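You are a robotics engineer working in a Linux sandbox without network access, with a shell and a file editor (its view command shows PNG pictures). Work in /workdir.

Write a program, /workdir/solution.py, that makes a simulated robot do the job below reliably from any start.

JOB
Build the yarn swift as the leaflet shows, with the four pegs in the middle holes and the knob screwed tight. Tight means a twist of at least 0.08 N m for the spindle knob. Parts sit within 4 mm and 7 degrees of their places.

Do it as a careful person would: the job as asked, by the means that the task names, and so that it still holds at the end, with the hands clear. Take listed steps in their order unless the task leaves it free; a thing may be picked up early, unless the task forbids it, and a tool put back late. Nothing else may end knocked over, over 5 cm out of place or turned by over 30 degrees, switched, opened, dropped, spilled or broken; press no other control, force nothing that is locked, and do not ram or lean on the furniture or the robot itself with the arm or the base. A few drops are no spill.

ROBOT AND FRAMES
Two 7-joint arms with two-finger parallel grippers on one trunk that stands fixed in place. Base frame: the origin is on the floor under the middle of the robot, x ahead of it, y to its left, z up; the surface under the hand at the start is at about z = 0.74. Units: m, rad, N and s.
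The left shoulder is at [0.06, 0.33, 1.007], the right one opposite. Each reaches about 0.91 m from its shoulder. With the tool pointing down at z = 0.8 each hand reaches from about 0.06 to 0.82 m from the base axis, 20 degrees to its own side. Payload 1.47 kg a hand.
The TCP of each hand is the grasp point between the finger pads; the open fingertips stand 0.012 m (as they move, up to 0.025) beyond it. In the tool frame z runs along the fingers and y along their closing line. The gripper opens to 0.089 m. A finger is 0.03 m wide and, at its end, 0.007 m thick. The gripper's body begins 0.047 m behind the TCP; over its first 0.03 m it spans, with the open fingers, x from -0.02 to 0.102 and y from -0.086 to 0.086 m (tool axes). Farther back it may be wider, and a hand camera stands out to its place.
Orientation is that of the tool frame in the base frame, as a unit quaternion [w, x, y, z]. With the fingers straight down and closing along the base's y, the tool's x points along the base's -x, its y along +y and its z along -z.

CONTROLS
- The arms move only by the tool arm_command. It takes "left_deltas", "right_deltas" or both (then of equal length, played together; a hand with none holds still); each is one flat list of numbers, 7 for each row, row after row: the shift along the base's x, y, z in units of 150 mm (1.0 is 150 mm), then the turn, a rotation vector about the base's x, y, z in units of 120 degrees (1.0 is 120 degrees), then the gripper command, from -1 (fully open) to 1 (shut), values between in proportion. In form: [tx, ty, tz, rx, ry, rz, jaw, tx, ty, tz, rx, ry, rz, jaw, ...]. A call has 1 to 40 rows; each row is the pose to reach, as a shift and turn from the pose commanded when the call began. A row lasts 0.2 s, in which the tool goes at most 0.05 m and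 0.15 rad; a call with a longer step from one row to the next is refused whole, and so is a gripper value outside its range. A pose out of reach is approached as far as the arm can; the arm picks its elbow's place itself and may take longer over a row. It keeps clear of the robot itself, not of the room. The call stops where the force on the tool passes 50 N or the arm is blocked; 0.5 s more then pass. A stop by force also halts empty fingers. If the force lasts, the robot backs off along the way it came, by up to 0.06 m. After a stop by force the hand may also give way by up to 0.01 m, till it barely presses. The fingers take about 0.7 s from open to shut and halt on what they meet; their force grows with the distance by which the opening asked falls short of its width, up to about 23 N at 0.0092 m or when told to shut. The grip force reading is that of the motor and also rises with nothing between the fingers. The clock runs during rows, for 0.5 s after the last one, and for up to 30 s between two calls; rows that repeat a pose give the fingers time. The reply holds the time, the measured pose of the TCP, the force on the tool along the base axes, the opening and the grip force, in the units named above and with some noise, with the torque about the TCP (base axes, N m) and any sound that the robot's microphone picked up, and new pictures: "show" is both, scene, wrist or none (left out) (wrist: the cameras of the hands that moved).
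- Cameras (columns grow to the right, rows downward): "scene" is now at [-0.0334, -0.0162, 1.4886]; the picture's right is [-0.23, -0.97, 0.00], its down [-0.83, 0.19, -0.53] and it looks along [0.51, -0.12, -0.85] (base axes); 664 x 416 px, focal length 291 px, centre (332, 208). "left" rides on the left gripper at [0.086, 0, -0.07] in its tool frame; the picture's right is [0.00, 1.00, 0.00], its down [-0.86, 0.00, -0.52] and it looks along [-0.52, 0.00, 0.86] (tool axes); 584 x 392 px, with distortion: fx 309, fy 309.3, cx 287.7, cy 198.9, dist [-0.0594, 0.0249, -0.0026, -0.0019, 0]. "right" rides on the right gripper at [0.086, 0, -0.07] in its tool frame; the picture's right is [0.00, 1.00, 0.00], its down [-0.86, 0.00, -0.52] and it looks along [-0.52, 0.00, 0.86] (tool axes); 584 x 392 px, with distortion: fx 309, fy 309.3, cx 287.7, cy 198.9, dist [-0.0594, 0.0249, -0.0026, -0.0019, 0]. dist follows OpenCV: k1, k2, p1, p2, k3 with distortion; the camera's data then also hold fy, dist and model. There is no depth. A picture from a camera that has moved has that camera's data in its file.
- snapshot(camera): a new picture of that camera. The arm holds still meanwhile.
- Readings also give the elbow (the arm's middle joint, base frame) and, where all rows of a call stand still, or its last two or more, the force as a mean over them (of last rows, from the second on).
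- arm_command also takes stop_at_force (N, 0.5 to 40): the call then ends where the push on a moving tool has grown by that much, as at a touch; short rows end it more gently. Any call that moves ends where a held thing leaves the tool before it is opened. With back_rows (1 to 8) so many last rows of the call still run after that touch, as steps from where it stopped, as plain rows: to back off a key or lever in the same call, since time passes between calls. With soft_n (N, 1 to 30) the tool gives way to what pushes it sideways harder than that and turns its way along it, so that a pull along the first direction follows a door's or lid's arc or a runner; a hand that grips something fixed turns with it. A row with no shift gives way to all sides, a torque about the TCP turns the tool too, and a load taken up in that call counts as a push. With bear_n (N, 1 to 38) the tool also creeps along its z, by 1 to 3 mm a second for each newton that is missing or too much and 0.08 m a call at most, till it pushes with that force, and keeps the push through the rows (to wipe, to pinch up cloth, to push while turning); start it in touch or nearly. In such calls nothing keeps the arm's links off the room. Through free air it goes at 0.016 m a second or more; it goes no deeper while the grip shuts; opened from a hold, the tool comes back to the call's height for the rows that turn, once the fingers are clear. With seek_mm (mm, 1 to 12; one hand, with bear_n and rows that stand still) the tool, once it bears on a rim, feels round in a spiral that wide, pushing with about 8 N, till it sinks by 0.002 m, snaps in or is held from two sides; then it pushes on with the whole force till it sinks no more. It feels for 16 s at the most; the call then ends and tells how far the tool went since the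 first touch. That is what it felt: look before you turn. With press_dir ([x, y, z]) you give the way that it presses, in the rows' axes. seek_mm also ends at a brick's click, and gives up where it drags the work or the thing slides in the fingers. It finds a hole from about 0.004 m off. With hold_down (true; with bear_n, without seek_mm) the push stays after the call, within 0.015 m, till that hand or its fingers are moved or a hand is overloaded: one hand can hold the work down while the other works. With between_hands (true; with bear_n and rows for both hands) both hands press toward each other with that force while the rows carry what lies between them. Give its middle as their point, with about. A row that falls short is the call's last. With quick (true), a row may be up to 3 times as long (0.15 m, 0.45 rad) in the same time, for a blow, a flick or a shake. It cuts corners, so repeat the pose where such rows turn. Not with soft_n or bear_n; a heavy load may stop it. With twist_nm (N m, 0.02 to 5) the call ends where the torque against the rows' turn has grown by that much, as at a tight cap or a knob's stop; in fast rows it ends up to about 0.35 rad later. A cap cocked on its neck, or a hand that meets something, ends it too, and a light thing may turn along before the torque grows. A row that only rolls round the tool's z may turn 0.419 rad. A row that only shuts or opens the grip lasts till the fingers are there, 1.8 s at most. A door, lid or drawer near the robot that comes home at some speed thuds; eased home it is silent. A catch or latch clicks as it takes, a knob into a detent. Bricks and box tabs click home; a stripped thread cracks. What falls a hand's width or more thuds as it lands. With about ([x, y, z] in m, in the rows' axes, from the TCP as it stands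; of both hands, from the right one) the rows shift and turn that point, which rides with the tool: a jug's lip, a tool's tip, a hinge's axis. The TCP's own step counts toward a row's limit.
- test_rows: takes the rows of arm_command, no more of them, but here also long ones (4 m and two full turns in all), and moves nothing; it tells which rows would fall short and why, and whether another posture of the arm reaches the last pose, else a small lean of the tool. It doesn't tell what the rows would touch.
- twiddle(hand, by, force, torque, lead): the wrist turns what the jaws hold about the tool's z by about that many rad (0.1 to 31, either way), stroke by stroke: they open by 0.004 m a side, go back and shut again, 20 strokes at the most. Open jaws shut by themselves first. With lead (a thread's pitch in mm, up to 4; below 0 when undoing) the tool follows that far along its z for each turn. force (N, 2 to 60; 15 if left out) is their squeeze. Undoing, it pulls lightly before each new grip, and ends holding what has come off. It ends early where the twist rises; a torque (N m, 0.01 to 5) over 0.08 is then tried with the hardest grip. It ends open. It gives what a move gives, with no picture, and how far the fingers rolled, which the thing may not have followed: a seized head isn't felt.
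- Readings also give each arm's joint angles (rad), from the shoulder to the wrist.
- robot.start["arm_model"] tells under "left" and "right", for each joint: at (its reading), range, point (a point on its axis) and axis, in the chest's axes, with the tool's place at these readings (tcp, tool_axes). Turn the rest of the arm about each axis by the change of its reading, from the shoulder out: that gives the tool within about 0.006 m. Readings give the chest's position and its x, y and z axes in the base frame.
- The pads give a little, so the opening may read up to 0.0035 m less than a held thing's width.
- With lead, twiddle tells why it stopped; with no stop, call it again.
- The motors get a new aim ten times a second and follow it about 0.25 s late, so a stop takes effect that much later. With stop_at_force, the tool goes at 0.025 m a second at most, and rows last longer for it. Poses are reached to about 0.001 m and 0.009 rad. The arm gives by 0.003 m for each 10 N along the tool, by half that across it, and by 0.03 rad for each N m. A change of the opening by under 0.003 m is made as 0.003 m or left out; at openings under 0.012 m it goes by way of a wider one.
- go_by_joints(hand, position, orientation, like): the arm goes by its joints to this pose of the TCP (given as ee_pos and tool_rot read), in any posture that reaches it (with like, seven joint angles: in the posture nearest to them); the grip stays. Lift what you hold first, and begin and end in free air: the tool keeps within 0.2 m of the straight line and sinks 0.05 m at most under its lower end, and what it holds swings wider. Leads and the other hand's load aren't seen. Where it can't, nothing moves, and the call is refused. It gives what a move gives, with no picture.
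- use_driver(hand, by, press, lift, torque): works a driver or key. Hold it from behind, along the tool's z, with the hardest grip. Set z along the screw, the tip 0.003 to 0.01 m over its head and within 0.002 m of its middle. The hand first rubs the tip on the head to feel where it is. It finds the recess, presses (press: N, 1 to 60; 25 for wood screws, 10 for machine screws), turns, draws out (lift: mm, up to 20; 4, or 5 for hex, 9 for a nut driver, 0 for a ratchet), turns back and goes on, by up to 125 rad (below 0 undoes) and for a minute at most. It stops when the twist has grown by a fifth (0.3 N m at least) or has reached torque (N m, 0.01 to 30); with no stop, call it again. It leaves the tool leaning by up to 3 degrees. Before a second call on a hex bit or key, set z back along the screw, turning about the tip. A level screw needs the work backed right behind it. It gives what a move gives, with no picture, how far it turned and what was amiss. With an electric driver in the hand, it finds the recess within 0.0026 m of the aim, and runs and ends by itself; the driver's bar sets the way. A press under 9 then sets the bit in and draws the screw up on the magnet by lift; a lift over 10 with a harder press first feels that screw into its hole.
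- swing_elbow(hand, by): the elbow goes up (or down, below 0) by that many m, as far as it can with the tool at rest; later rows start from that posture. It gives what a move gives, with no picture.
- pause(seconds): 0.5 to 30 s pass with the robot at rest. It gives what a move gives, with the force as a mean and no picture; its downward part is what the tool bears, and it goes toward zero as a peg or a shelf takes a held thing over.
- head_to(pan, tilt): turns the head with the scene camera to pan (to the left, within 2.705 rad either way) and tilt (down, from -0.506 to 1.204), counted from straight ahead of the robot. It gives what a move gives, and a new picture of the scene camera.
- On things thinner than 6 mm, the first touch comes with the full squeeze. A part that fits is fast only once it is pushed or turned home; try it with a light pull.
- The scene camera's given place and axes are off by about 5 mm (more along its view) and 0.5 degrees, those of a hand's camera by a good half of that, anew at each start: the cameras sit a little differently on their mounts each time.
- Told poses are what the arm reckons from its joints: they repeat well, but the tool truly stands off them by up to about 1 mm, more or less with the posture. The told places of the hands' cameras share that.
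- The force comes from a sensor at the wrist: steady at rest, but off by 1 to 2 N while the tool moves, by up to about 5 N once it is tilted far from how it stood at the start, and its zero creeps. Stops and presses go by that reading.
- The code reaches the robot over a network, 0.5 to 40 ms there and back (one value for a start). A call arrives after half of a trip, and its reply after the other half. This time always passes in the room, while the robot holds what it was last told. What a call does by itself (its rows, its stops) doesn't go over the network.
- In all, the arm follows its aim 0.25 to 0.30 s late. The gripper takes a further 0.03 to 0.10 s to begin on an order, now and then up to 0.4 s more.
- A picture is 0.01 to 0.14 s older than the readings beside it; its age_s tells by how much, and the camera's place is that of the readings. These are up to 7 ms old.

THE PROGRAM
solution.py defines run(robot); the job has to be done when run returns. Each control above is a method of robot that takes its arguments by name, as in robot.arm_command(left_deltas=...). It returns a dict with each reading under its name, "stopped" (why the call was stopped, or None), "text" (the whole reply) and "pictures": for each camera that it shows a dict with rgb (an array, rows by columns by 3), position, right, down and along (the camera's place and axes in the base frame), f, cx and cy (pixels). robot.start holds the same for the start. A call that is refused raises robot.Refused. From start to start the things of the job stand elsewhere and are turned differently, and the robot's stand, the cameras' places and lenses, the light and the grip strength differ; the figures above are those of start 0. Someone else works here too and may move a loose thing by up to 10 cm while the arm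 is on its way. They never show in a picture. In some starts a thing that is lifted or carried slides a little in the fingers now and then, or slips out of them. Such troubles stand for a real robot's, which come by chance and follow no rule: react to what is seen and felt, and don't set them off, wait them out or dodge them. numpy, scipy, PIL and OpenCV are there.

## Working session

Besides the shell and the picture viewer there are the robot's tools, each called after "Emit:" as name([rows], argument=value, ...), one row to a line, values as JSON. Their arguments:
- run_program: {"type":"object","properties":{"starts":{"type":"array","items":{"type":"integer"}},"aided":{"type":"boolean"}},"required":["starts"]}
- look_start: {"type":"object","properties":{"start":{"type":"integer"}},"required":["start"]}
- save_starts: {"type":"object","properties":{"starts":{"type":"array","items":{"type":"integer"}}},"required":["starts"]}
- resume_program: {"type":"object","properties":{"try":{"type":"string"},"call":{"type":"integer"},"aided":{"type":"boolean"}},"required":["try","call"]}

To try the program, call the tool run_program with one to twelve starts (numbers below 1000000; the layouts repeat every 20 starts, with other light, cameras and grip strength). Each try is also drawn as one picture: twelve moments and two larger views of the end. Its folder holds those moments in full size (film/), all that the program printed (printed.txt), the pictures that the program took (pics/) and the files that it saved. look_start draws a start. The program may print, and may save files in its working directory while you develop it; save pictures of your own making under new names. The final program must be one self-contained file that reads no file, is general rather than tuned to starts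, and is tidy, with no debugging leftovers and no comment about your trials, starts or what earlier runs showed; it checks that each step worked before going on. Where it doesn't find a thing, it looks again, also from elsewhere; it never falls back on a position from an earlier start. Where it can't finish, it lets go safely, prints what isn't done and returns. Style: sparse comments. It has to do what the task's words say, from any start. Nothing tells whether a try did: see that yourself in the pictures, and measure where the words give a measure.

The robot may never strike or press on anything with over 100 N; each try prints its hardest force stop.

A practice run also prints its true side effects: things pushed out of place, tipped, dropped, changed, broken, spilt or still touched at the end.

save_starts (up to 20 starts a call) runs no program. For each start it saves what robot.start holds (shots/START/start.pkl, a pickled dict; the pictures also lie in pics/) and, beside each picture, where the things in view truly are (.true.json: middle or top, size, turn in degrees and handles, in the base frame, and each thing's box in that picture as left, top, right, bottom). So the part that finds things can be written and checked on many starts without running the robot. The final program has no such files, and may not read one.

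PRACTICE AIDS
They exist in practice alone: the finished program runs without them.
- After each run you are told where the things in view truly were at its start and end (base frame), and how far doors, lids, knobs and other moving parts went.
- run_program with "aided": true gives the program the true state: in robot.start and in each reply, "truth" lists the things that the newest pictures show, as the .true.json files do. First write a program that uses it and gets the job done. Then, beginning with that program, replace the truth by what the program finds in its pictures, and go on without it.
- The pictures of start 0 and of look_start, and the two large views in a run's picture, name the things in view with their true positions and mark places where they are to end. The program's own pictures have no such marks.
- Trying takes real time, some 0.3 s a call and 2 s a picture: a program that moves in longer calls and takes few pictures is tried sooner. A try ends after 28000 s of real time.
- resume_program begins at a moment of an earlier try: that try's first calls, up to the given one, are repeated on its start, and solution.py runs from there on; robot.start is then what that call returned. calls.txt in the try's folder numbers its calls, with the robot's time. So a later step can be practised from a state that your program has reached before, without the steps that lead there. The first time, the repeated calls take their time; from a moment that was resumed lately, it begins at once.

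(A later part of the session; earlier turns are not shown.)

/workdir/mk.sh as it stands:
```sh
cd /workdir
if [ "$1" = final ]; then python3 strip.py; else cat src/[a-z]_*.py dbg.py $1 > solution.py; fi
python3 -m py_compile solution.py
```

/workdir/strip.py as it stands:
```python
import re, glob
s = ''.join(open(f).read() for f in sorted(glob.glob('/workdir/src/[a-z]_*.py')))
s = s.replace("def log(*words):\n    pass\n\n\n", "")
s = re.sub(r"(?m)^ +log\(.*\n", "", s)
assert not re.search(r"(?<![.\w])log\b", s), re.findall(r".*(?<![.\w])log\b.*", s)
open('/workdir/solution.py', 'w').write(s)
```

```bash
cd /workdir && grep -h "arrived\|step\|plan" runs/043_start167/log.txt | cut -c1-150; echo; grep -h "arrived" runs/043_start170/log.txt | cut -c1-150
```

```text
#0 0s step look over the table
#5 12s step check the left camera
#11 29s step check the right camera
#18 45s step map the free space
#20 51s step lay the spindle foot
#20 51s plan spindle foot 0.011 right [0.42 0.08 0.77] -2.433 0.0
#27 67s arrived [-0.18 -0.31  0.04] 0.006 [-1.37 -0.94  2.05  1.86  1.01  1.02 -0.48]
#41 83s step put the cross foot on
#41 83s plan cross foot 0.758 left [ 0.39 -0.11  0.77] -2.976 0.0
#49 99s step let go
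#50 100s step find the cross foot
#54 108s step map the free space
#56 115s step put the cross foot on
#56 115s plan cross foot 0.761 left [ 0.45 -0.11  0.77] -3.053 0.0
#63 126s arrived [-0.25 -0.79  0.53] 0.004 [-1.46 -1.07  2.04  1.66  1.06  1.12  0.35]
#79 161s step put the ring on
#79 161s plan ring 0.694 left [ 0.31 -0.26  0.77] 1.833 0.0
#87 177s arrived [-0.99  0.31 -0.08] 0.005 [-1.29 -1.16  2.08  1.39  1.04  1.19 -0.64]
#101 199s step put the lower arm on
#101 199s plan lower arm 0.339 left [0.53 0.25 0.77] 3.125 0.001
#109 213s arrived [ 0.34 -0.01 -0.69] 0.006 [-1.95 -0.69  2.1   2.16  0.88  0.8  -0.44]
#125 242s step put the upper arm on
#125 242s plan upper arm 0.346 left [0.44 0.33 0.77] -3.103 0.0
#133 254s arrived [-0.26  0.53 -0.46] 0.004 [-1.05  0.26  0.99  2.55 -0.47  0.5   0.38]
#147 274s step put the knob on
#147 274s plan knob 0.564 right [ 0.38 -0.24  0.77] -2.356 0.0
#155 287s arrived [ 0.29 -0.24  0.82] 0.006 [-1.08 -0.02  1.37  2.74  0.06  0.41 -0.55]
#170 307s step screw the knob tight
#175 318s arrived [ 0.26 -0.18 -0.41] 0.004 [-1.63 -0.44  2.43  2.    0.38  0.83 -2.16]
#185 339s arrived [-0.38 -0.27 -0.73] 0.005 [-1.59 -0.47  2.37  1.99  0.44  0.85 -2.21]
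#195 360s arrived [ 0.28  0.13 -0.49] 0.005 [-1.55 -0.51  2.32  1.97  0.48  0.86 -2.23]
#205 380s arrived [ 0.61  0.14 -0.12] 0.002 [-1.52 -0.54  2.29  1.95  0.53  0.89 -2.26]
#215 400s arrived [-0.37 -0.35 -0.57] 0.002 [-1.51 -0.56  2.26  1.94  0.55  0.9  -2.28]
#225 421s arrived [-0.52 -0.33  0.3 ] 0.002 [-1.51 -0.57  2.25  1.93  0.57  0.91 -2.29]
#235 441s arrived [ 0.26  0.04 -0.17] 0.006 [-1.5  -0.59  2.24  1.92  0.58  0.91 -2.28]
#245 462s arrived [ 0.05  0.09 -0.02] 0.004 [-1.51 -0.6   2.24  1.91  0.59  0.92 -2.29]
#255 483s arrived [-0.29  0.1   0.51] 0.004 [-1.52 -0.61  2.24  1.9   0.59  0.92 -2.29]
#265 503s arrived [-0.23 -0.27 -0.13] 0.006 [-1.52 -0.62  2.25  1.89  0.6   0.92 -2.3 ]
#294 535s step set a peg
#294 535s plan peg 0.007 right [ 0.49 -0.26  0.83] 3.106 0.0
#302 550s arrived [-0.22  0.08 -0.4 ] 0.006 [-1.71 -0.31  1.87  2.36  0.46  0.74 -0.14]
#316 571s step set a peg
#316 571s plan peg 0.003 right [ 0.49 -0.21  0.83] -2.917 0.0
#324 585s arrived [-0.5   0.42 -0.35] 0.006 [-0.66  0.22  0.94  2.32 -0.26  0.7   0.26]
#338 605s step set a peg
#338 605s plan peg 0.008 right [ 0.54 -0.26  0.83] 3.101 0.001
#346 618s arrived [-0.54 -0.4  -0.92] 0.006 [-0.61  0.34  0.76  2.15 -0.33  0.77  0.42]
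#360 641s step set a peg
#360 641s plan peg 0.189 right [ 0.55 -0.21  0.83] -2.918 0.001
#368 656s arrived [ 0.21 -0.31  0.3 ] 0.002 [-0.34  0.34  0.61  2.1  -0.27  0.78  0.22]
#382 679s step check the swift
#387 690s step take the left hand away
#388 695s step take the right hand away

#28 69s arrived [ 0.04 -0.02  0.84] 0.003 [ 0.65  0.39 -0.03  2.17  0.02  0.58 -0.67]
#50 102s arrived [ 0.12  0.02 -0.46] 0.002 [-0.23  0.37  0.66  2.33 -0.42  0.56  0.76]
#74 151s arrived [ 0.13  0.25 -0.09] 0.007 [ 0.78  0.2  -0.03  2.47  0.03  0.47 -0.07]
#95 182s arrived [ 0.16 -0.64 -0.04] 0.002 [ 0.57  0.24 -0.24  2.42  0.13  0.5   0.27]
#116 210s arrived [ 0.54 -1.23 -0.44] 0.006 [ 0.42  0.34 -0.32  2.27  0.21  0.55  0.12]
#138 244s arrived [-0.38 -0.28  0.01] 0.002 [-1.32 -0.31  1.75  2.66  0.65  0.52 -0.4 ]
#158 274s arrived [0.12 0.06 0.34] 0.001 [-1.81 -0.45  2.42  1.99  0.4   0.84 -2.18]
#168 293s arrived [0.94 0.07 0.38] 0.002 [-1.76 -0.48  2.36  1.98  0.45  0.86 -2.21]
#178 313s arrived [-0.36 -0.39 -0.45] 0.004 [-1.72 -0.51  2.31  1.97  0.49  0.87 -2.23]
#188 332s arrived [-0.05  0.02 -0.39] 0.004 [-1.68 -0.54  2.27  1.96  0.54  0.88 -2.27]
#198 353s arrived [0.38 0.35 0.13] 0.002 [-1.68 -0.56  2.25  1.95  0.56  0.9  -2.28]
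#208 372s arrived [ 0.26 -0.76 -0.1 ] 0.004 [-1.67 -0.57  2.24  1.94  0.57  0.9  -2.29]
#218 392s arrived [ 0.63 -0.39 -0.84] 0.002 [-1.67 -0.59  2.24  1.93  0.58  0.91 -2.29]
#228 413s arrived [ 0.26  0.06 -0.06] 0.002 [-1.68 -0.6   2.24  1.92  0.59  0.92 -2.29]
#238 432s arrived [-0.04 -0.04 -0.03] 0.002 [-1.68 -0.61  2.24  1.91  0.6   0.92 -2.3 ]
#248 453s arrived [0.19 0.55 0.9 ] 0.003 [-1.68 -0.61  2.23  1.9   0.61  0.93 -2.31]
#277 490s arrived [-0.06  0.3   0.09] 0.003 [-1.72 -0.35  1.9   2.32  0.48  0.77 -0.65]
#299 524s arrived [ 0.1  -0.45  0.4 ] 0.004 [-0.9   0.3   0.99  2.26 -0.37  0.75  0.37]
#322 564s arrived [ 0.03 -0.33  0.11] 0.003 [-0.18  0.28  0.42  2.13 -0.17  0.75 -0.15]
#344 597s arrived [-0.08 -0.4   0.07] 0.003 [-0.17  0.32  0.3   2.06 -0.14  0.77 -0.02]
```

```bash
cd /workdir && cp -r src src_043 && sh mk.sh final && python3 unused.py; awk 'length>120{print FILENAME": "FNR": "length}' solution.py; wc -l solution.py; cp solution.py final_043.py; diff final_040.py solution.py
```

```text
unused def run
2098 solution.py
781c781,789
<         return max(abs(self.joints[2]), abs(self.joints[4])) > 0.6
---
>         """Whether the elbow has strayed aside; an arm that has fallen short of a pose is allowed less."""
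>         return max(abs(self.joints[2]), abs(self.joints[4])) > (0.25 if self.missed else 0.6)
> 
>     def reached(self, target, within=0.008):
>         """Whether the tool got to a pose; if not, the pose is avoided from now on."""
>         there = np.abs(self.T - target).max() < 0.04 and np.linalg.norm(self.T[:3, 3] - target[:3, 3]) < within
>         if not there and target is not self.rest:
>             self.missed.append(target)
>         return there
1544,1546c1552
<         if stopped or np.abs(hand.T - target).max() > 0.04 or np.linalg.norm(hand.T[:3, 3] - target[:3, 3]) > 0.008:
<             if not stopped and target is not hand.rest:
<                 hand.missed.append(target)
---
>         if stopped or not hand.reached(target):
1692a1699,1700
>         if not hand.reached(grasp, 0.004):
>             return False
1745c1753
<         hand.move(shifted(target, -UP * 0.005), step=0.002, rest=0, stop_at_force=3)
---
>         touched = hand.move(shifted(target, -UP * 0.005), step=0.002, rest=0, stop_at_force=3)
1746a1755,1756
>         if not touched and not hand.reached(target):
>             raise Trouble(f"the {hand.side} arm didn't get down to the table")
1955a1966,1967
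>             if not hand.reached(target, 0.004):
>                 raise Trouble(f"the {hand.side} arm didn't get to the knob")
```

Emit:
run_program(starts=[171,172,173,174,175,176,177,178,179,180,181,182])

```text
start 171: the program ran to its end; ended at 676 s after 388 calls; force stops 0; side effects: none; picture: runs/044_start171/film.png
truly, at the start (base frame, m): 
truly, at the end (base frame, m): spindle foot middle [0.478, -0.004, 0.772], turned 29.0 degrees; cross foot middle [0.478, -0.004, 0.749], turned -60.0 degrees; spacer ring middle [0.478, -0.004, 0.768], turned 3.0 degrees; swift arm middle [0.479, -0.004, 0.786], turned 30.0 degrees; swift arm middle [0.478, -0.004, 0.786], turned -60.0 degrees; yarn peg middle [0.424, 0.091, 0.824], turned -75.0 degrees; yarn peg middle [0.533, -0.1, 0.824], turned -105.0 degrees; yarn peg middle [0.574, 0.05, 0.824], turned -90.0 degrees; yarn peg middle [0.383, -0.058, 0.824], turned -91.0 degrees; spindle knob middle [0.478, -0.004, 0.806], turned 149.0 degrees; end knob middle [0.404, -0.545, 0.747], turned -90.0 degrees; end knob middle [0.404, -0.605, 0.747], turned -90.0 degrees; pen blank middle [0.473, -0.433, 0.762], turned -90.0 degrees; pen blank middle [0.473, -0.377, 0.762], turned -90.0 degrees; pen rest middle [0.504, -0.405, 0.75], turned -90.0 degrees; pen block middle [0.534, -0.575, 0.759], turned -90.0 degrees
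The yarn swift is built.

start 172: the program ran to its end; ended at 783 s after 446 calls; force stops 0; side effects: none; picture: runs/044_start172/film.png
truly, at the start (base frame, m): 
truly, at the end (base frame, m): spindle foot middle [0.493, -0.061, 0.772], turned -53.0 degrees; cross foot middle [0.493, -0.061, 0.749], turned 37.0 degrees; spacer ring middle [0.493, -0.061, 0.768], turned -130.0 degrees; swift arm middle [0.493, -0.06, 0.786], turned -54.0 degrees; swift arm middle [0.493, -0.06, 0.786], turned 35.0 degrees; yarn peg middle [0.584, 0.003, 0.824], turned -69.0 degrees; yarn peg middle [0.559, -0.148, 0.824], turned -69.0 degrees; yarn peg middle [0.428, 0.028, 0.824], turned -53.0 degrees; yarn peg middle [0.403, -0.123, 0.824], turned -63.0 degrees; spindle knob middle [0.493, -0.061, 0.806], turned 5.0 degrees; pen blank middle [0.523, -0.477, 0.762], turned -90.0 degrees; pen blank middle [0.523, -0.533, 0.762], turned -90.0 degrees; pen rest middle [0.554, -0.505, 0.75], turned -90.0 degrees; pen block middle [0.584, -0.675, 0.759], turned -90.0 degrees
put the cross foot on: the cross foot slipped out of the fingers
The yarn swift is built.

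start 173: the program ran to its end; ended at 705 s after 420 calls; force stops 0; side effects: none; picture: runs/044_start173/film.png
truly, at the start (base frame, m): 
truly, at the end (base frame, m): spindle foot middle [0.402, 0.05, 0.772], turned -62.0 degrees; cross foot middle [0.402, 0.05, 0.749], turned 28.0 degrees; spacer ring middle [0.402, 0.05, 0.768], turned 155.0 degrees; swift arm middle [0.402, 0.05, 0.786], turned -62.0 degrees; swift arm middle [0.402, 0.05, 0.786], turned 30.0 degrees; yarn peg middle [0.35, 0.147, 0.824], turned -77.0 degrees; yarn peg middle [0.497, 0.105, 0.824], turned -60.0 degrees; yarn peg middle [0.306, -0.005, 0.824], turned -29.0 degrees; yarn peg middle [0.454, -0.047, 0.824], turned -62.0 degrees; spindle knob middle [0.402, 0.05, 0.806], turned -145.0 degrees; end knob middle [0.304, -0.495, 0.747], turned -90.0 degrees; end knob middle [0.304, -0.555, 0.747], turned -90.0 degrees; pen blank middle [0.373, -0.383, 0.762], turned -90.0 degrees; pen block middle [0.434, -0.525, 0.759], turned -90.0 degrees; pen blank middle [0.373, -0.327, 0.762], turned -90.0 degrees; pen rest middle [0.404, -0.355, 0.75], turned -90.0 degrees
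The yarn swift is built.

start 174: the program ran to its end; ended at 581 s after 326 calls; force stops 0; side effects: none; picture: runs/044_start174/film.png
truly, at the start (base frame, m): 
truly, at the end (base frame, m): spindle foot middle [0.457, -0.035, 0.772], turned -93.0 degrees; cross foot middle [0.456, -0.036, 0.749], turned -3.0 degrees; spacer ring middle [0.456, -0.035, 0.768], turned 177.0 degrees; swift arm middle [0.456, -0.036, 0.786], turned -94.0 degrees; swift arm middle [0.457, -0.036, 0.786], turned 176.0 degrees; yarn peg middle [0.449, -0.146, 0.824], turned -63.0 degrees; yarn peg middle [0.566, -0.043, 0.824], turned -49.0 degrees; yarn peg middle [0.463, 0.074, 0.824], turned -49.0 degrees; yarn peg middle [0.347, -0.028, 0.824], turned -34.0 degrees; spindle knob middle [0.457, -0.035, 0.806], turned 99.0 degrees; pen blank middle [0.423, -0.483, 0.762], turned -90.0 degrees; end knob middle [0.354, -0.595, 0.747], turned -90.0 degrees; pen blank middle [0.423, -0.427, 0.762], turned -90.0 degrees; pen rest middle [0.454, -0.455, 0.75], turned -90.0 degrees; end knob middle [0.354, -0.655, 0.747], turned -90.0 degrees; pen block middle [0.484, -0.625, 0.759], turned -90.0 degrees
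The yarn swift is built.

start 175: the program ran to its end; ended at 670 s after 383 calls; force stops 0; side effects: none; picture: runs/044_start175/film.png
truly, at the start (base frame, m): 
truly, at the end (base frame, m): spindle foot middle [0.53, -0.033, 0.772], turned -9.0 degrees; cross foot middle [0.529, -0.033, 0.749], turned 82.0 degrees; spacer ring middle [0.529, -0.033, 0.768], turned 178.0 degrees; swift arm middle [0.529, -0.034, 0.786], turned -9.0 degrees; swift arm middle [0.529, -0.033, 0.786], turned -99.0 degrees; yarn peg middle [0.512, -0.142, 0.824], turned -72.0 degrees; yarn peg middle [0.547, 0.075, 0.824], turned -73.0 degrees; yarn peg middle [0.421, -0.017, 0.824], turned -53.0 degrees; yarn peg middle [0.638, -0.051, 0.824], turned -69.0 degrees; spindle knob middle [0.53, -0.033, 0.806], turned 151.0 degrees; pen blank middle [0.523, -0.433, 0.762], turned -90.0 degrees; pen blank middle [0.523, -0.377, 0.762], turned -90.0 degrees; pen rest middle [0.554, -0.405, 0.75], turned -90.0 degrees; pen block middle [0.584, -0.575, 0.759], turned -90.0 degrees
put the upper arm on: the upper arm slipped out of the fingers
The yarn swift is built.

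start 176: the program ran to its end; ended at 635 s after 364 calls; force stops 0; side effects: none; picture: runs/044_start176/film.png
truly, at the start (base frame, m): 
truly, at the end (base frame, m): spindle foot middle [0.407, 0.026, 0.772], turned -39.0 degrees; cross foot middle [0.407, 0.026, 0.749], turned 52.0 degrees; spacer ring middle [0.406, 0.026, 0.768], turned -131.0 degrees; swift arm middle [0.407, 0.026, 0.786], turned -38.0 degrees; swift arm middle [0.407, 0.026, 0.786], turned 52.0 degrees; yarn peg middle [0.474, 0.113, 0.824], turned -68.0 degrees; yarn peg middle [0.494, -0.041, 0.824], turned -52.0 degrees; yarn peg middle [0.339, -0.06, 0.824], turned -83.0 degrees; yarn peg middle [0.32, 0.093, 0.824], turned -38.0 degrees; spindle knob middle [0.407, 0.026, 0.806], turned -104.0 degrees; end knob middle [0.354, -0.545, 0.747], turned -90.0 degrees; pen blank middle [0.423, -0.433, 0.762], turned -90.0 degrees; end knob middle [0.354, -0.605, 0.747], turned -90.0 degrees; pen blank middle [0.423, -0.377, 0.762], turned -90.0 degrees; pen rest middle [0.454, -0.405, 0.75], turned -90.0 degrees; pen block middle [0.484, -0.575, 0.759], turned -90.0 degrees
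The yarn swift is built.

start 177: the program ran to its end; ended at 770 s after 415 calls; force stops 0; side effects: none; picture: runs/044_start177/film.png
truly, at the start (base frame, m): 
truly, at the end (base frame, m): spindle foot middle [0.554, -0.064, 0.772], turned 33.0 degrees; cross foot middle [0.554, -0.064, 0.749], turned -56.0 degrees; spacer ring middle [0.554, -0.064, 0.768], turned 131.0 degrees; swift arm middle [0.554, -0.064, 0.786], turned 34.0 degrees; swift arm middle [0.554, -0.064, 0.786], turned -56.0 degrees; yarn peg middle [0.492, 0.027, 0.824], turned -71.0 degrees; yarn peg middle [0.616, -0.155, 0.824], turned -71.0 degrees; yarn peg middle [0.645, -0.003, 0.824], turned 19.0 degrees; yarn peg middle [0.463, -0.126, 0.824], turned 64.0 degrees; spindle knob middle [0.554, -0.064, 0.806], turned 175.0 degrees; pen blank middle [0.573, -0.527, 0.762], turned -90.0 degrees; pen blank middle [0.573, -0.583, 0.762], turned -90.0 degrees; pen rest middle [0.604, -0.555, 0.75], turned -90.0 degrees
lay the spindle foot: the spindle foot slipped out of the fingers
put the lower arm on: the lower arm slipped out of the fingers
put the lower arm on: the lower arm slipped out of the fingers
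The yarn swift is built.

start 178: the program ran to its end; ended at 722 s after 396 calls; force stops 0; side effects: none; picture: runs/044_start178/film.png
truly, at the start (base frame, m): spindle foot middle [0.609, -0.076, 0.772], turned -19.0 degrees; cross foot middle [0.641, -0.189, 0.749], turned 0.0 degrees; spacer ring middle [0.469, -0.255, 0.75], turned 89.0 degrees; swift arm middle [0.581, 0.119, 0.748], turned -8.0 degrees; swift arm middle [0.592, 0.257, 0.748], turned -13.0 degrees; yarn peg middle [0.659, -0.257, 0.792], turned -101.0 degrees; yarn peg middle [0.648, -0.312, 0.792], turned -101.0 degrees; yarn peg middle [0.714, -0.269, 0.792], turned -101.0 degrees; yarn peg middle [0.702, -0.324, 0.792], turned -101.0 degrees; spindle knob middle [0.48, -0.374, 0.751], turned 96.0 degrees; pen blank middle [0.573, -0.427, 0.762], turned -90.0 degrees; pen blank middle [0.573, -0.483, 0.762], turned -90.0 degrees; pen rest middle [0.604, -0.455, 0.75], turned -90.0 degrees; end knob middle [0.504, -0.595, 0.747], turned -90.0 degrees; peg holder middle [0.681, -0.29, 0.751], turned -101.0 degrees; end knob middle [0.504, -0.655, 0.747], turned -90.0 degrees
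truly, at the end (base frame, m): spindle foot middle [0.551, -0.066, 0.772], turned 31.0 degrees; cross foot middle [0.551, -0.066, 0.749], turned -58.0 degrees; spacer ring middle [0.552, -0.066, 0.768], turned 28.0 degrees; swift arm middle [0.551, -0.067, 0.786], turned 31.0 degrees; swift arm middle [0.552, -0.067, 0.786], turned -59.0 degrees; yarn peg middle [0.457, -0.124, 0.824], turned -74.0 degrees; yarn peg middle [0.609, -0.161, 0.824], turned -73.0 degrees; yarn peg middle [0.645, -0.009, 0.824], turned -74.0 degrees; yarn peg middle [0.494, 0.027, 0.824], turned -43.0 degrees; spindle knob middle [0.551, -0.066, 0.806], turned 142.0 degrees; end knob middle [0.504, -0.595, 0.747], turned -90.0 degrees; end knob middle [0.504, -0.655, 0.747], turned -90.0 degrees; pen blank middle [0.573, -0.483, 0.762], turned -90.0 degrees; pen blank middle [0.573, -0.427, 0.762], turned -90.0 degrees; pen rest middle [0.604, -0.455, 0.75], turned -90.0 degrees
lay the spindle foot: the spindle foot slipped out of the fingers
put the cross foot on: the cross foot slipped out of the fingers
The yarn swift is built.

start 179: the program ran to its end; ended at 637 s after 354 calls; force stops 0; side effects: none; picture: runs/044_start179/film.png
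truly, at the start (base frame, m): 
truly, at the end (base frame, m): spindle foot middle [0.558, -0.049, 0.772], turned 60.0 degrees; cross foot middle [0.558, -0.049, 0.749], turned -29.0 degrees; spacer ring middle [0.558, -0.05, 0.768], turned 18.0 degrees; swift arm middle [0.558, -0.05, 0.786], turned 62.0 degrees; swift arm middle [0.558, -0.049, 0.786], turned -28.0 degrees; yarn peg middle [0.505, -0.146, 0.824], turned -73.0 degrees; yarn peg middle [0.655, -0.101, 0.824], turned -74.0 degrees; yarn peg middle [0.61, 0.047, 0.824], turned -59.0 degrees; yarn peg middle [0.461, 0.003, 0.824], turned -44.0 degrees; spindle knob middle [0.558, -0.049, 0.806], turned -136.0 degrees; pen blank middle [0.573, -0.477, 0.762], turned -90.0 degrees; pen blank middle [0.573, -0.533, 0.762], turned -90.0 degrees; pen rest middle [0.604, -0.505, 0.75], turned -90.0 degrees
The yarn swift is built.

start 180: the program ran to its end; ended at 697 s after 389 calls; force stops 0; side effects: none; picture: runs/044_start180/film.png
truly, at the start (base frame, m): spindle foot middle [0.343, -0.015, 0.772], turned -15.0 degrees; cross foot middle [0.438, -0.274, 0.749], turned 23.0 degrees; spacer ring middle [0.284, -0.359, 0.75], turned -82.0 degrees; swift arm middle [0.4, 0.077, 0.748], turned 3.0 degrees; swift arm middle [0.407, 0.172, 0.748], turned 3.0 degrees; yarn peg middle [0.467, -0.386, 0.792], turned -81.0 degrees; yarn peg middle [0.476, -0.441, 0.792], turned -81.0 degrees; yarn peg middle [0.523, -0.377, 0.792], turned -81.0 degrees; yarn peg middle [0.531, -0.432, 0.792], turned -81.0 degrees; spindle knob middle [0.353, -0.404, 0.751], turned 127.0 degrees; pen blank middle [0.373, -0.527, 0.762], turned -90.0 degrees; pen blank middle [0.373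, -0.583, 0.762], turned -90.0 degrees; leaflet middle [0.686, -0.146, 0.873], turned -88.0 degrees; pen rest middle [0.404, -0.555, 0.75], turned -90.0 degrees; peg holder middle [0.499, -0.409, 0.751], turned -81.0 degrees; end knob middle [0.304, -0.695, 0.747], turned -90.0 degrees
truly, at the end (base frame, m): spindle foot middle [0.387, -0.066, 0.772], turned -43.0 degrees; cross foot middle [0.387, -0.066, 0.749], turned 48.0 degrees; spacer ring middle [0.387, -0.066, 0.768], turned -66.0 degrees; swift arm middle [0.387, -0.066, 0.786], turned 137.0 degrees; swift arm middle [0.387, -0.066, 0.786], turned 47.0 degrees; yarn peg middle [0.312, -0.147, 0.824], turned -58.0 degrees; yarn peg middle [0.462, 0.014, 0.824], turned -13.0 degrees; yarn peg middle [0.306, 0.009, 0.824], turned -43.0 degrees; yarn peg middle [0.467, -0.142, 0.824], turned -43.0 degrees; spindle knob middle [0.387, -0.066, 0.806], turned -168.0 degrees; pen blank middle [0.373, -0.527, 0.762], turned -90.0 degrees; pen blank middle [0.373, -0.583, 0.762], turned -90.0 degrees; pen rest middle [0.404, -0.555, 0.75], turned -90.0 degrees; peg holder middle [0.499, -0.409, 0.751], turned -81.0 degrees; end knob middle [0.304, -0.695, 0.747], turned -90.0 degrees; pen block middle [0.434, -0.725, 0.759], turned -90.0 degrees
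truly, parts that move: door lever turns from 0 (shut) to 40 (open) degrees: -0 at the start, -0 to -0 on the way, -0 at the end
put the upper arm on: the upper arm slipped out of the fingers
The yarn swift is built.

start 181: the program ran to its end; ended at 641 s after 365 calls; force stops 0; side effects: none; picture: runs/044_start181/film.png
truly, at the start (base frame, m): 
truly, at the end (base frame, m): spindle foot middle [0.515, -0.013, 0.772], turned 173.0 degrees; cross foot middle [0.515, -0.013, 0.749], turned 84.0 degrees; spacer ring middle [0.516, -0.013, 0.768], turned 117.0 degrees; swift arm middle [0.515, -0.013, 0.786], turned -6.0 degrees; swift arm middle [0.515, -0.013, 0.786], turned -96.0 degrees; yarn peg middle [0.504, -0.122, 0.824], turned -64.0 degrees; yarn peg middle [0.526, 0.097, 0.824], turned -65.0 degrees; yarn peg middle [0.406, -0.002, 0.824], turned -50.0 degrees; yarn peg middle [0.625, -0.024, 0.824], turned -66.0 degrees; spindle knob middle [0.515, -0.013, 0.806], turned 0.0 degrees; pen blank middle [0.523, -0.383, 0.762], turned -90.0 degrees; pen block middle [0.584, -0.525, 0.759], turned -90.0 degrees; pen blank middle [0.523, -0.327, 0.762], turned -90.0 degrees; pen rest middle [0.554, -0.355, 0.75], turned -90.0 degrees
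The yarn swift is built.

start 182: the program ran to its end; ended at 669 s after 388 calls; force stops 0; side effects: none; picture: runs/044_start182/film.png
truly, at the start (base frame, m): spindle foot middle [0.592, 0.22, 0.772], turned 144.0 degrees; cross foot middle [0.496, -0.085, 0.749], turned -6.0 degrees; spacer ring middle [0.546, -0.171, 0.75], turned 118.0 degrees; swift arm middle [0.409, 0.148, 0.748], turned 102.0 degrees; swift arm middle [0.565, 0.365, 0.748], turned -4.0 degrees; yarn peg middle [0.645, -0.118, 0.792], turned -91.0 degrees; yarn peg middle [0.644, -0.174, 0.792], turned -91.0 degrees; yarn peg middle [0.701, -0.119, 0.792], turned -91.0 degrees; yarn peg middle [0.7, -0.175, 0.792], turned -91.0 degrees; spindle knob middle [0.424, -0.214, 0.751], turned 85.0 degrees; end knob middle [0.454, -0.555, 0.747], turned -90.0 degrees; end knob middle [0.454, -0.495, 0.747], turned -90.0 degrees; pen block middle [0.584, -0.525, 0.759], turned -90.0 degrees; tall diamond tile middle [0.469, -0.87, 0.75], turned -96.0 degrees; low diamond tile middle [0.549, -0.87, 0.746], turned -84.0 degrees; tall diamond tile middle [0.629, -0.87, 0.75], turned -93.0 degrees
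truly, at the end (base frame, m): spindle foot middle [0.517, 0.025, 0.772], turned 173.0 degrees; cross foot middle [0.517, 0.025, 0.749], turned 84.0 degrees; spacer ring middle [0.517, 0.025, 0.768], turned 126.0 degrees; swift arm middle [0.517, 0.025, 0.786], turned -6.0 degrees; swift arm middle [0.517, 0.025, 0.786], turned -96.0 degrees; yarn peg middle [0.408, 0.036, 0.824], turned -66.0 degrees; yarn peg middle [0.506, -0.084, 0.824], turned -66.0 degrees; yarn peg middle [0.626, 0.015, 0.824], turned -81.0 degrees; yarn peg middle [0.528, 0.134, 0.824], turned -50.0 degrees; spindle knob middle [0.517, 0.025, 0.806], turned 75.0 degrees; pen blank middle [0.523, -0.383, 0.762], turned -90.0 degrees; pen block middle [0.584, -0.525, 0.759], turned -90.0 degrees; pen blank middle [0.523, -0.327, 0.762], turned -90.0 degrees; pen rest middle [0.554, -0.355, 0.75], turned -90.0 degrees
The yarn swift is built.
```

Emit:
run_program(starts=[183,184,185,186,187,188,189,190,191,192,193,194])

```text
start 183: the program ran to its end; ended at 700 s after 403 calls; force stops 0; side effects: none; picture: runs/045_start183/film.png
truly, at the start (base frame, m): 
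truly, at the end (base frame, m): spindle foot middle [0.45, -0.014, 0.772], turned -149.0 degrees; cross foot middle [0.45, -0.014, 0.749], turned -58.0 degrees; spacer ring middle [0.45, -0.015, 0.768], turned 33.0 degrees; swift arm middle [0.45, -0.015, 0.786], turned 32.0 degrees; swift arm middle [0.45, -0.015, 0.786], turned -58.0 degrees; yarn peg middle [0.392, 0.078, 0.824], turned -43.0 degrees; yarn peg middle [0.508, -0.108, 0.824], turned -43.0 degrees; yarn peg middle [0.357, -0.073, 0.824], turned -43.0 degrees; yarn peg middle [0.544, 0.043, 0.824], turned -43.0 degrees; spindle knob middle [0.45, -0.014, 0.806], turned -165.0 degrees; pen blank middle [0.423, -0.483, 0.762], turned -90.0 degrees; end knob middle [0.354, -0.595, 0.747], turned -90.0 degrees; pen blank middle [0.423, -0.427, 0.762], turned -90.0 degrees; pen rest middle [0.454, -0.455, 0.75], turned -90.0 degrees; end knob middle [0.354, -0.655, 0.747], turned -90.0 degrees; pen block middle [0.484, -0.625, 0.759], turned -90.0 degrees
put the upper arm on: the fingers met something at the upper arm
The yarn swift is built.

start 184: the program ran to its end; ended at 649 s after 369 calls; force stops 0; side effects: none; picture: runs/045_start184/film.png
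truly, at the start (base frame, m): 
truly, at the end (base frame, m): spindle foot middle [0.406, 0.059, 0.772], turned -160.0 degrees; cross foot middle [0.406, 0.059, 0.749], turned -70.0 degrees; spacer ring middle [0.406, 0.059, 0.768], turned 77.0 degrees; swift arm middle [0.406, 0.059, 0.786], turned 20.0 degrees; swift arm middle [0.406, 0.059, 0.786], turned -70.0 degrees; yarn peg middle [0.444, -0.044, 0.824], turned -55.0 degrees; yarn peg middle [0.303, 0.022, 0.824], turned -10.0 degrees; yarn peg middle [0.509, 0.097, 0.824], turned -23.0 degrees; yarn peg middle [0.368, 0.162, 0.824], turned 6.0 degrees; spindle knob middle [0.406, 0.059, 0.806], turned -47.0 degrees; pen blank middle [0.423, -0.477, 0.762], turned -90.0 degrees; pen blank middle [0.423, -0.533, 0.762], turned -90.0 degrees; pen rest middle [0.454, -0.505, 0.75], turned -90.0 degrees; end knob middle [0.354, -0.645, 0.747], turned -90.0 degrees; peg holder middle [0.483, -0.359, 0.751], turned -69.0 degrees; end knob middle [0.354, -0.705, 0.747], turned -90.0 degrees
The yarn swift is built.

start 185: the program ran to its end; ended at 660 s after 391 calls; force stops 0; side effects: none; picture: runs/045_start185/film.png
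truly, at the start (base frame, m): spindle foot middle [0.432, 0.005, 0.772], turned 162.0 degrees; cross foot middle [0.432, -0.136, 0.749], turned -5.0 degrees; spacer ring middle [0.475, -0.295, 0.75], turned -103.0 degrees; swift arm middle [0.49, 0.139, 0.748], turned 6.0 degrees; swift arm middle [0.501, 0.27, 0.748], turned 7.0 degrees; yarn peg middle [0.56, -0.284, 0.792], turned -79.0 degrees; yarn peg middle [0.571, -0.339, 0.792], turned -79.0 degrees; yarn peg middle [0.615, -0.274, 0.792], turned -79.0 degrees; yarn peg middle [0.626, -0.329, 0.792], turned -79.0 degrees; spindle knob middle [0.342, -0.377, 0.751], turned 57.0 degrees; pen blank middle [0.473, -0.427, 0.762], turned -90.0 degrees; pen rest middle [0.504, -0.455, 0.75], turned -90.0 degrees; pen blank middle [0.473, -0.483, 0.762], turned -90.0 degrees; peg holder middle [0.593, -0.307, 0.751], turned -79.0 degrees; end knob middle [0.404, -0.595, 0.747], turned -90.0 degrees
truly, at the end (base frame, m): spindle foot middle [0.492, 0.006, 0.772], turned 129.0 degrees; cross foot middle [0.492, 0.006, 0.749], turned 40.0 degrees; spacer ring middle [0.492, 0.006, 0.768], turned -127.0 degrees; swift arm middle [0.493, 0.006, 0.786], turned -50.0 degrees; swift arm middle [0.493, 0.006, 0.786], turned 39.0 degrees; yarn peg middle [0.407, -0.063, 0.824], turned -51.0 degrees; yarn peg middle [0.421, 0.09, 0.824], turned -20.0 degrees; yarn peg middle [0.564, -0.077, 0.824], turned -64.0 degrees; yarn peg middle [0.578, 0.076, 0.824], turned -36.0 degrees; spindle knob middle [0.492, 0.006, 0.806], turned 38.0 degrees; end knob middle [0.404, -0.595, 0.747], turned -90.0 degrees; pen blank middle [0.473, -0.483, 0.762], turned -90.0 degrees; pen blank middle [0.473, -0.427, 0.762], turned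 -90.0 degrees; end knob middle [0.404, -0.655, 0.747], turned -90.0 degrees; pen rest middle [0.504, -0.455, 0.75], turned -90.0 degrees; pen block middle [0.534, -0.625, 0.759], turned -90.0 degrees
The yarn swift is built.

start 186: the program ran to its end; ended at 625 s after 364 calls; force stops 0; side effects: none; picture: runs/045_start186/film.png
truly, at the start (base frame, m): spindle foot middle [0.495, -0.059, 0.772], turned -179.0 degrees; cross foot middle [0.593, -0.264, 0.749], turned 11.0 degrees; spacer ring middle [0.414, -0.138, 0.75], turned 85.0 degrees; swift arm middle [0.554, 0.063, 0.748], turned -2.0 degrees; swift arm middle [0.545, 0.149, 0.748], turned -10.0 degrees; yarn peg middle [0.616, -0.35, 0.792], turned -91.0 degrees; yarn peg middle [0.615, -0.406, 0.792], turned -91.0 degrees; yarn peg middle [0.672, -0.35, 0.792], turned -91.0 degrees; yarn peg middle [0.671, -0.406, 0.792], turned -91.0 degrees; spindle knob middle [0.424, -0.294, 0.751], turned -60.0 degrees; pen blank middle [0.523, -0.527, 0.762], turned -90.0 degrees; peg holder middle [0.643, -0.378, 0.751], turned -91.0 degrees; pen blank middle [0.523, -0.583, 0.762], turned -90.0 degrees; pen rest middle [0.554, -0.555, 0.75], turned -90.0 degrees; end knob middle [0.454, -0.695, 0.747], turned -90.0 degrees
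truly, at the end (base frame, m): spindle foot middle [0.541, -0.077, 0.772], turned 148.0 degrees; cross foot middle [0.541, -0.077, 0.749], turned 58.0 degrees; spacer ring middle [0.542, -0.077, 0.768], turned 127.0 degrees; swift arm middle [0.542, -0.077, 0.786], turned -33.0 degrees; swift arm middle [0.542, -0.077, 0.786], turned 56.0 degrees; yarn peg middle [0.48, -0.168, 0.824], turned -63.0 degrees; yarn peg middle [0.45, -0.017, 0.824], turned -32.0 degrees; yarn peg middle [0.603, 0.015, 0.824], turned -88.0 degrees; yarn peg middle [0.634, -0.137, 0.824], turned -78.0 degrees; spindle knob middle [0.541, -0.077, 0.806], turned -115.0 degrees; pen blank middle [0.523, -0.527, 0.762], turned -90.0 degrees; pen blank middle [0.523, -0.583, 0.762], turned -90.0 degrees; end knob middle [0.454, -0.695, 0.747], turned -90.0 degrees; pen rest middle [0.554, -0.555, 0.75], turned -90.0 degrees
The yarn swift is built.

start 187: the program ran to its end; ended at 729 s after 407 calls; force stops 0; side effects: none; picture: runs/045_start187/film.png
truly, at the start (base frame, m): 
truly, at the end (base frame, m): spindle foot middle [0.416, 0.052, 0.772], turned 37.0 degrees; cross foot middle [0.416, 0.052, 0.749], turned -51.0 degrees; spacer ring middle [0.416, 0.052, 0.768], turned 50.0 degrees; swift arm middle [0.416, 0.052, 0.786], turned 36.0 degrees; swift arm middle [0.416, 0.052, 0.786], turned 125.0 degrees; yarn peg middle [0.479, -0.037, 0.824], turned -69.0 degrees; yarn peg middle [0.326, -0.012, 0.824], turned -39.0 degrees; yarn peg middle [0.352, 0.142, 0.824], turned -54.0 degrees; yarn peg middle [0.505, 0.117, 0.824], turned -39.0 degrees; spindle knob middle [0.416, 0.052, 0.806], turned -115.0 degrees; end knob middle [0.354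, -0.545, 0.747], turned -90.0 degrees; pen blank middle [0.423, -0.433, 0.762], turned -90.0 degrees; end knob middle [0.354, -0.605, 0.747], turned -90.0 degrees; pen blank middle [0.423, -0.377, 0.762], turned -90.0 degrees; pen rest middle [0.454, -0.405, 0.75], turned -90.0 degrees; pen block middle [0.484, -0.575, 0.759], turned -90.0 degrees
put the upper arm on: the upper arm slipped out of the fingers
put the upper arm on: the upper arm slipped out of the fingers
The yarn swift is built.

start 188: the program ran to its end; ended at 654 s after 368 calls; force stops 0; side effects: none; picture: runs/045_start188/film.png
truly, at the start (base frame, m): spindle foot middle [0.658, -0.136, 0.772], turned 130.0 degrees; cross foot middle [0.542, -0.291, 0.749], turned 2.0 degrees; spacer ring middle [0.459, -0.389, 0.75], turned -4.0 degrees; swift arm middle [0.609, 0.042, 0.748], turned -174.0 degrees; swift arm middle [0.58, 0.148, 0.748], turned 3.0 degrees; yarn peg middle [0.588, -0.409, 0.792], turned -61.0 degrees; yarn peg middle [0.615, -0.458, 0.792], turned -61.0 degrees; yarn peg middle [0.637, -0.382, 0.792], turned -61.0 degrees; yarn peg middle [0.664, -0.431, 0.792], turned -61.0 degrees; spindle knob middle [0.521, -0.441, 0.751], turned -139.0 degrees; pen blank middle [0.573, -0.527, 0.762], turned -90.0 degrees; peg holder middle [0.626, -0.42, 0.751], turned -61.0 degrees; pen blank middle [0.573, -0.583, 0.762], turned -90.0 degrees; pen rest middle [0.604, -0.555, 0.75], turned -90.0 degrees; end knob middle [0.504, -0.695, 0.747], turned -90.0 degrees; end knob middle [0.504, -0.755, 0.747], turned -90.0 degrees
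truly, at the end (base frame, m): spindle foot middle [0.558, -0.093, 0.772], turned -139.0 degrees; cross foot middle [0.558, -0.092, 0.749], turned -48.0 degrees; spacer ring middle [0.558, -0.093, 0.768], turned -11.0 degrees; swift arm middle [0.559, -0.093, 0.786], turned -139.0 degrees; swift arm middle [0.558, -0.093, 0.786], turned -49.0 degrees; yarn peg middle [0.631, -0.175, 0.824], turned -34.0 degrees; yarn peg middle [0.476, -0.165, 0.824], turned -19.0 degrees; yarn peg middle [0.486, -0.01, 0.824], turned -4.0 degrees; yarn peg middle [0.641, -0.02, 0.824], turned -19.0 degrees; spindle knob middle [0.558, -0.093, 0.806], turned 27.0 degrees; pen blank middle [0.573, -0.527, 0.762], turned -90.0 degrees; pen blank middle [0.573, -0.583, 0.762], turned -90.0 degrees; pen rest middle [0.604, -0.555, 0.75], turned -90.0 degrees; peg holder middle [0.626, -0.42, 0.751], turned -61.0 degrees
The yarn swift is built.

start 189: the program ran to its end; ended at 681 s after 386 calls; force stops 0; side effects: none; picture: runs/045_start189/film.png
truly, at the start (base frame, m): spindle foot middle [0.335, 0.051, 0.772], turned 2.0 degrees; cross foot middle [0.355, -0.236, 0.749], turned 32.0 degrees; spacer ring middle [0.519, -0.353, 0.75], turned -159.0 degrees; swift arm middle [0.373, 0.145, 0.748], turned 5.0 degrees; swift arm middle [0.397, 0.226, 0.748], turned 6.0 degrees; yarn peg middle [0.495, -0.216, 0.792], turned -90.0 degrees; yarn peg middle [0.496, -0.272, 0.792], turned -90.0 degrees; yarn peg middle [0.551, -0.215, 0.792], turned -90.0 degrees; yarn peg middle [0.552, -0.271, 0.792], turned -90.0 degrees; spindle knob middle [0.255, -0.362, 0.751], turned 26.0 degrees; pen blank middle [0.373, -0.427, 0.762], turned -90.0 degrees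; pen blank middle [0.373, -0.483, 0.762], turned -90.0 degrees; pen rest middle [0.404, -0.455, 0.75], turned -90.0 degrees; peg holder middle [0.523, -0.244, 0.751], turned -90.0 degrees; pen block middle [0.434, -0.625, 0.759], turned -90.0 degrees; leaflet middle [0.688, -0.625, 0.873], turned -90.0 degrees
truly, at the end (base frame, m): spindle foot middle [0.354, 0.005, 0.772], turned -44.0 degrees; cross foot middle [0.354, 0.004, 0.749], turned 46.0 degrees; spacer ring middle [0.354, 0.004, 0.768], turned -53.0 degrees; swift arm middle [0.354, 0.004, 0.786], turned -44.0 degrees; swift arm middle [0.354, 0.004, 0.786], turned 46.0 degrees; yarn peg middle [0.275, 0.081, 0.824], turned -28.0 degrees; yarn peg middle [0.431, 0.084, 0.824], turned -59.0 degrees; yarn peg middle [0.433, -0.072, 0.824], turned -59.0 degrees; yarn peg middle [0.278, -0.074, 0.824], turned -43.0 degrees; spindle knob middle [0.354, 0.005, 0.806], turned -45.0 degrees; pen blank middle [0.373, -0.483, 0.762], turned -90.0 degrees; pen blank middle [0.373, -0.427, 0.762], turned -90.0 degrees; pen rest middle [0.404, -0.455, 0.75], turned -90.0 degrees; end knob middle [0.304, -0.595, 0.747], turned -90.0 degrees; end knob middle [0.304, -0.655, 0.747], turned -90.0 degrees; pen block middle [0.434, -0.625, 0.759], turned -90.0 degrees
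The yarn swift is built.

start 190: the program ran to its end; ended at 607 s after 359 calls; force stops 0; side effects: none; picture: runs/045_start190/film.png
truly, at the start (base frame, m): 
truly, at the end (base frame, m): spindle foot middle [0.482, 0.003, 0.772], turned 5.0 degrees; cross foot middle [0.482, 0.003, 0.749], turned -84.0 degrees; spacer ring middle [0.482, 0.003, 0.768], turned -73.0 degrees; swift arm middle [0.483, 0.003, 0.786], turned -174.0 degrees; swift arm middle [0.483, 0.003, 0.786], turned -84.0 degrees; yarn peg middle [0.592, 0.014, 0.824], turned -55.0 degrees; yarn peg middle [0.472, 0.113, 0.824], turned -10.0 degrees; yarn peg middle [0.373, -0.008, 0.824], turned -39.0 degrees; yarn peg middle [0.494, -0.107, 0.824], turned -54.0 degrees; spindle knob middle [0.482, 0.003, 0.806], turned -152.0 degrees; end knob middle [0.404, -0.545, 0.747], turned -90.0 degrees; end knob middle [0.404, -0.605, 0.747], turned -90.0 degrees; pen blank middle [0.473, -0.433, 0.762], turned -90.0 degrees; pen blank middle [0.473, -0.377, 0.762], turned -90.0 degrees; pen rest middle [0.504, -0.405, 0.75], turned -90.0 degrees; pen block middle [0.534, -0.575, 0.759], turned -90.0 degrees
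The yarn swift is built.

start 191: the program ran to its end; ended at 646 s after 377 calls; force stops 0; side effects: none; picture: runs/045_start191/film.png
truly, at the start (base frame, m): 
truly, at the end (base frame, m): spindle foot middle [0.477, -0.007, 0.772], turned 24.0 degrees; cross foot middle [0.477, -0.007, 0.749], turned -65.0 degrees; spacer ring middle [0.476, -0.007, 0.768], turned -1.0 degrees; swift arm middle [0.476, -0.006, 0.786], turned 25.0 degrees; swift arm middle [0.476, -0.006, 0.786], turned -65.0 degrees; yarn peg middle [0.377, -0.053, 0.824], turned -80.0 degrees; yarn peg middle [0.524, -0.106, 0.824], turned -111.0 degrees; yarn peg middle [0.429, 0.093, 0.824], turned -64.0 degrees; yarn peg middle [0.576, 0.041, 0.824], turned -95.0 degrees; spindle knob middle [0.477, -0.007, 0.806], turned 161.0 degrees; end knob middle [0.404, -0.545, 0.747], turned -90.0 degrees; end knob middle [0.404, -0.605, 0.747], turned -90.0 degrees; pen blank middle [0.473, -0.433, 0.762], turned -90.0 degrees; pen blank middle [0.473, -0.377, 0.762], turned -90.0 degrees; pen rest middle [0.504, -0.405, 0.75], turned -90.0 degrees; pen block middle [0.534, -0.575, 0.759], turned -90.0 degrees
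The yarn swift is built.

start 192: the program ran to its end; ended at 631 s after 373 calls; force stops 0; side effects: none; picture: runs/045_start192/film.png
truly, at the start (base frame, m): 
truly, at the end (base frame, m): spindle foot middle [0.489, -0.071, 0.772], turned -57.0 degrees; cross foot middle [0.489, -0.071, 0.749], turned 34.0 degrees; spacer ring middle [0.488, -0.071, 0.768], turned -132.0 degrees; swift arm middle [0.488, -0.071, 0.786], turned -58.0 degrees; swift arm middle [0.488, -0.071, 0.786], turned -147.0 degrees; yarn peg middle [0.58, -0.011, 0.824], turned -72.0 degrees; yarn peg middle [0.547, -0.164, 0.824], turned -72.0 degrees; yarn peg middle [0.429, 0.022, 0.824], turned -42.0 degrees; yarn peg middle [0.396, -0.131, 0.824], turned -57.0 degrees; spindle knob middle [0.489, -0.071, 0.806], turned -70.0 degrees; end knob middle [0.454, -0.645, 0.747], turned -90.0 degrees; pen blank middle [0.523, -0.477, 0.762], turned -90.0 degrees; pen blank middle [0.523, -0.533, 0.762], turned -90.0 degrees; pen rest middle [0.554, -0.505, 0.75], turned -90.0 degrees; pen block middle [0.584, -0.675, 0.759], turned -90.0 degrees
put the upper arm on: the fingers met something at the upper arm
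The yarn swift is built.

start 193: the program ran to its end; ended at 707 s after 412 calls; force stops 0; side effects: none; picture: runs/045_start193/film.png
truly, at the start (base frame, m): 
truly, at the end (base frame, m): spindle foot middle [0.413, 0.072, 0.772], turned -69.0 degrees; cross foot middle [0.413, 0.073, 0.749], turned 21.0 degrees; spacer ring middle [0.413, 0.072, 0.768], turned 147.0 degrees; swift arm middle [0.412, 0.071, 0.786], turned -68.0 degrees; swift arm middle [0.412, 0.071, 0.786], turned 21.0 degrees; yarn peg middle [0.515, 0.11, 0.824], turned -69.0 degrees; yarn peg middle [0.453, -0.03, 0.824], turned -68.0 degrees; yarn peg middle [0.371, 0.173, 0.824], turned -22.0 degrees; yarn peg middle [0.31, 0.032, 0.824], turned -55.0 degrees; spindle knob middle [0.413, 0.072, 0.806], turned -157.0 degrees; end knob middle [0.304, -0.495, 0.747], turned -90.0 degrees; end knob middle [0.304, -0.555, 0.747], turned -90.0 degrees; pen blank middle [0.373, -0.383, 0.762], turned -90.0 degrees; pen block middle [0.434, -0.525, 0.759], turned -90.0 degrees; pen blank middle [0.373, -0.327, 0.762], turned -90.0 degrees; pen rest middle [0.404, -0.355, 0.75], turned -90.0 degrees
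The yarn swift is built.

start 194: the program ran to its end; ended at 723 s after 429 calls; force stops 0; side effects: none; picture: runs/045_start194/film.png
truly, at the start (base frame, m): 
truly, at the end (base frame, m): spindle foot middle [0.466, -0.025, 0.772], turned -101.0 degrees; cross foot middle [0.466, -0.024, 0.749], turned -11.0 degrees; spacer ring middle [0.467, -0.025, 0.768], turned 169.0 degrees; swift arm middle [0.466, -0.025, 0.786], turned -102.0 degrees; swift arm middle [0.466, -0.025, 0.786], turned 169.0 degrees; yarn peg middle [0.358, -0.005, 0.824], turned -42.0 degrees; yarn peg middle [0.489, 0.083, 0.824], turned -27.0 degrees; yarn peg middle [0.574, -0.045, 0.824], turned -58.0 degrees; yarn peg middle [0.444, -0.132, 0.824], turned -42.0 degrees; spindle knob middle [0.466, -0.025, 0.806], turned 56.0 degrees; pen blank middle [0.423, -0.483, 0.762], turned -90.0 degrees; end knob middle [0.354, -0.595, 0.747], turned -90.0 degrees; pen blank middle [0.423, -0.427, 0.762], turned -90.0 degrees; pen rest middle [0.454, -0.455, 0.75], turned -90.0 degrees; end knob middle [0.354, -0.655, 0.747], turned -90.0 degrees; pen block middle [0.484, -0.625, 0.759], turned -90.0 degrees
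The yarn swift is built.
```

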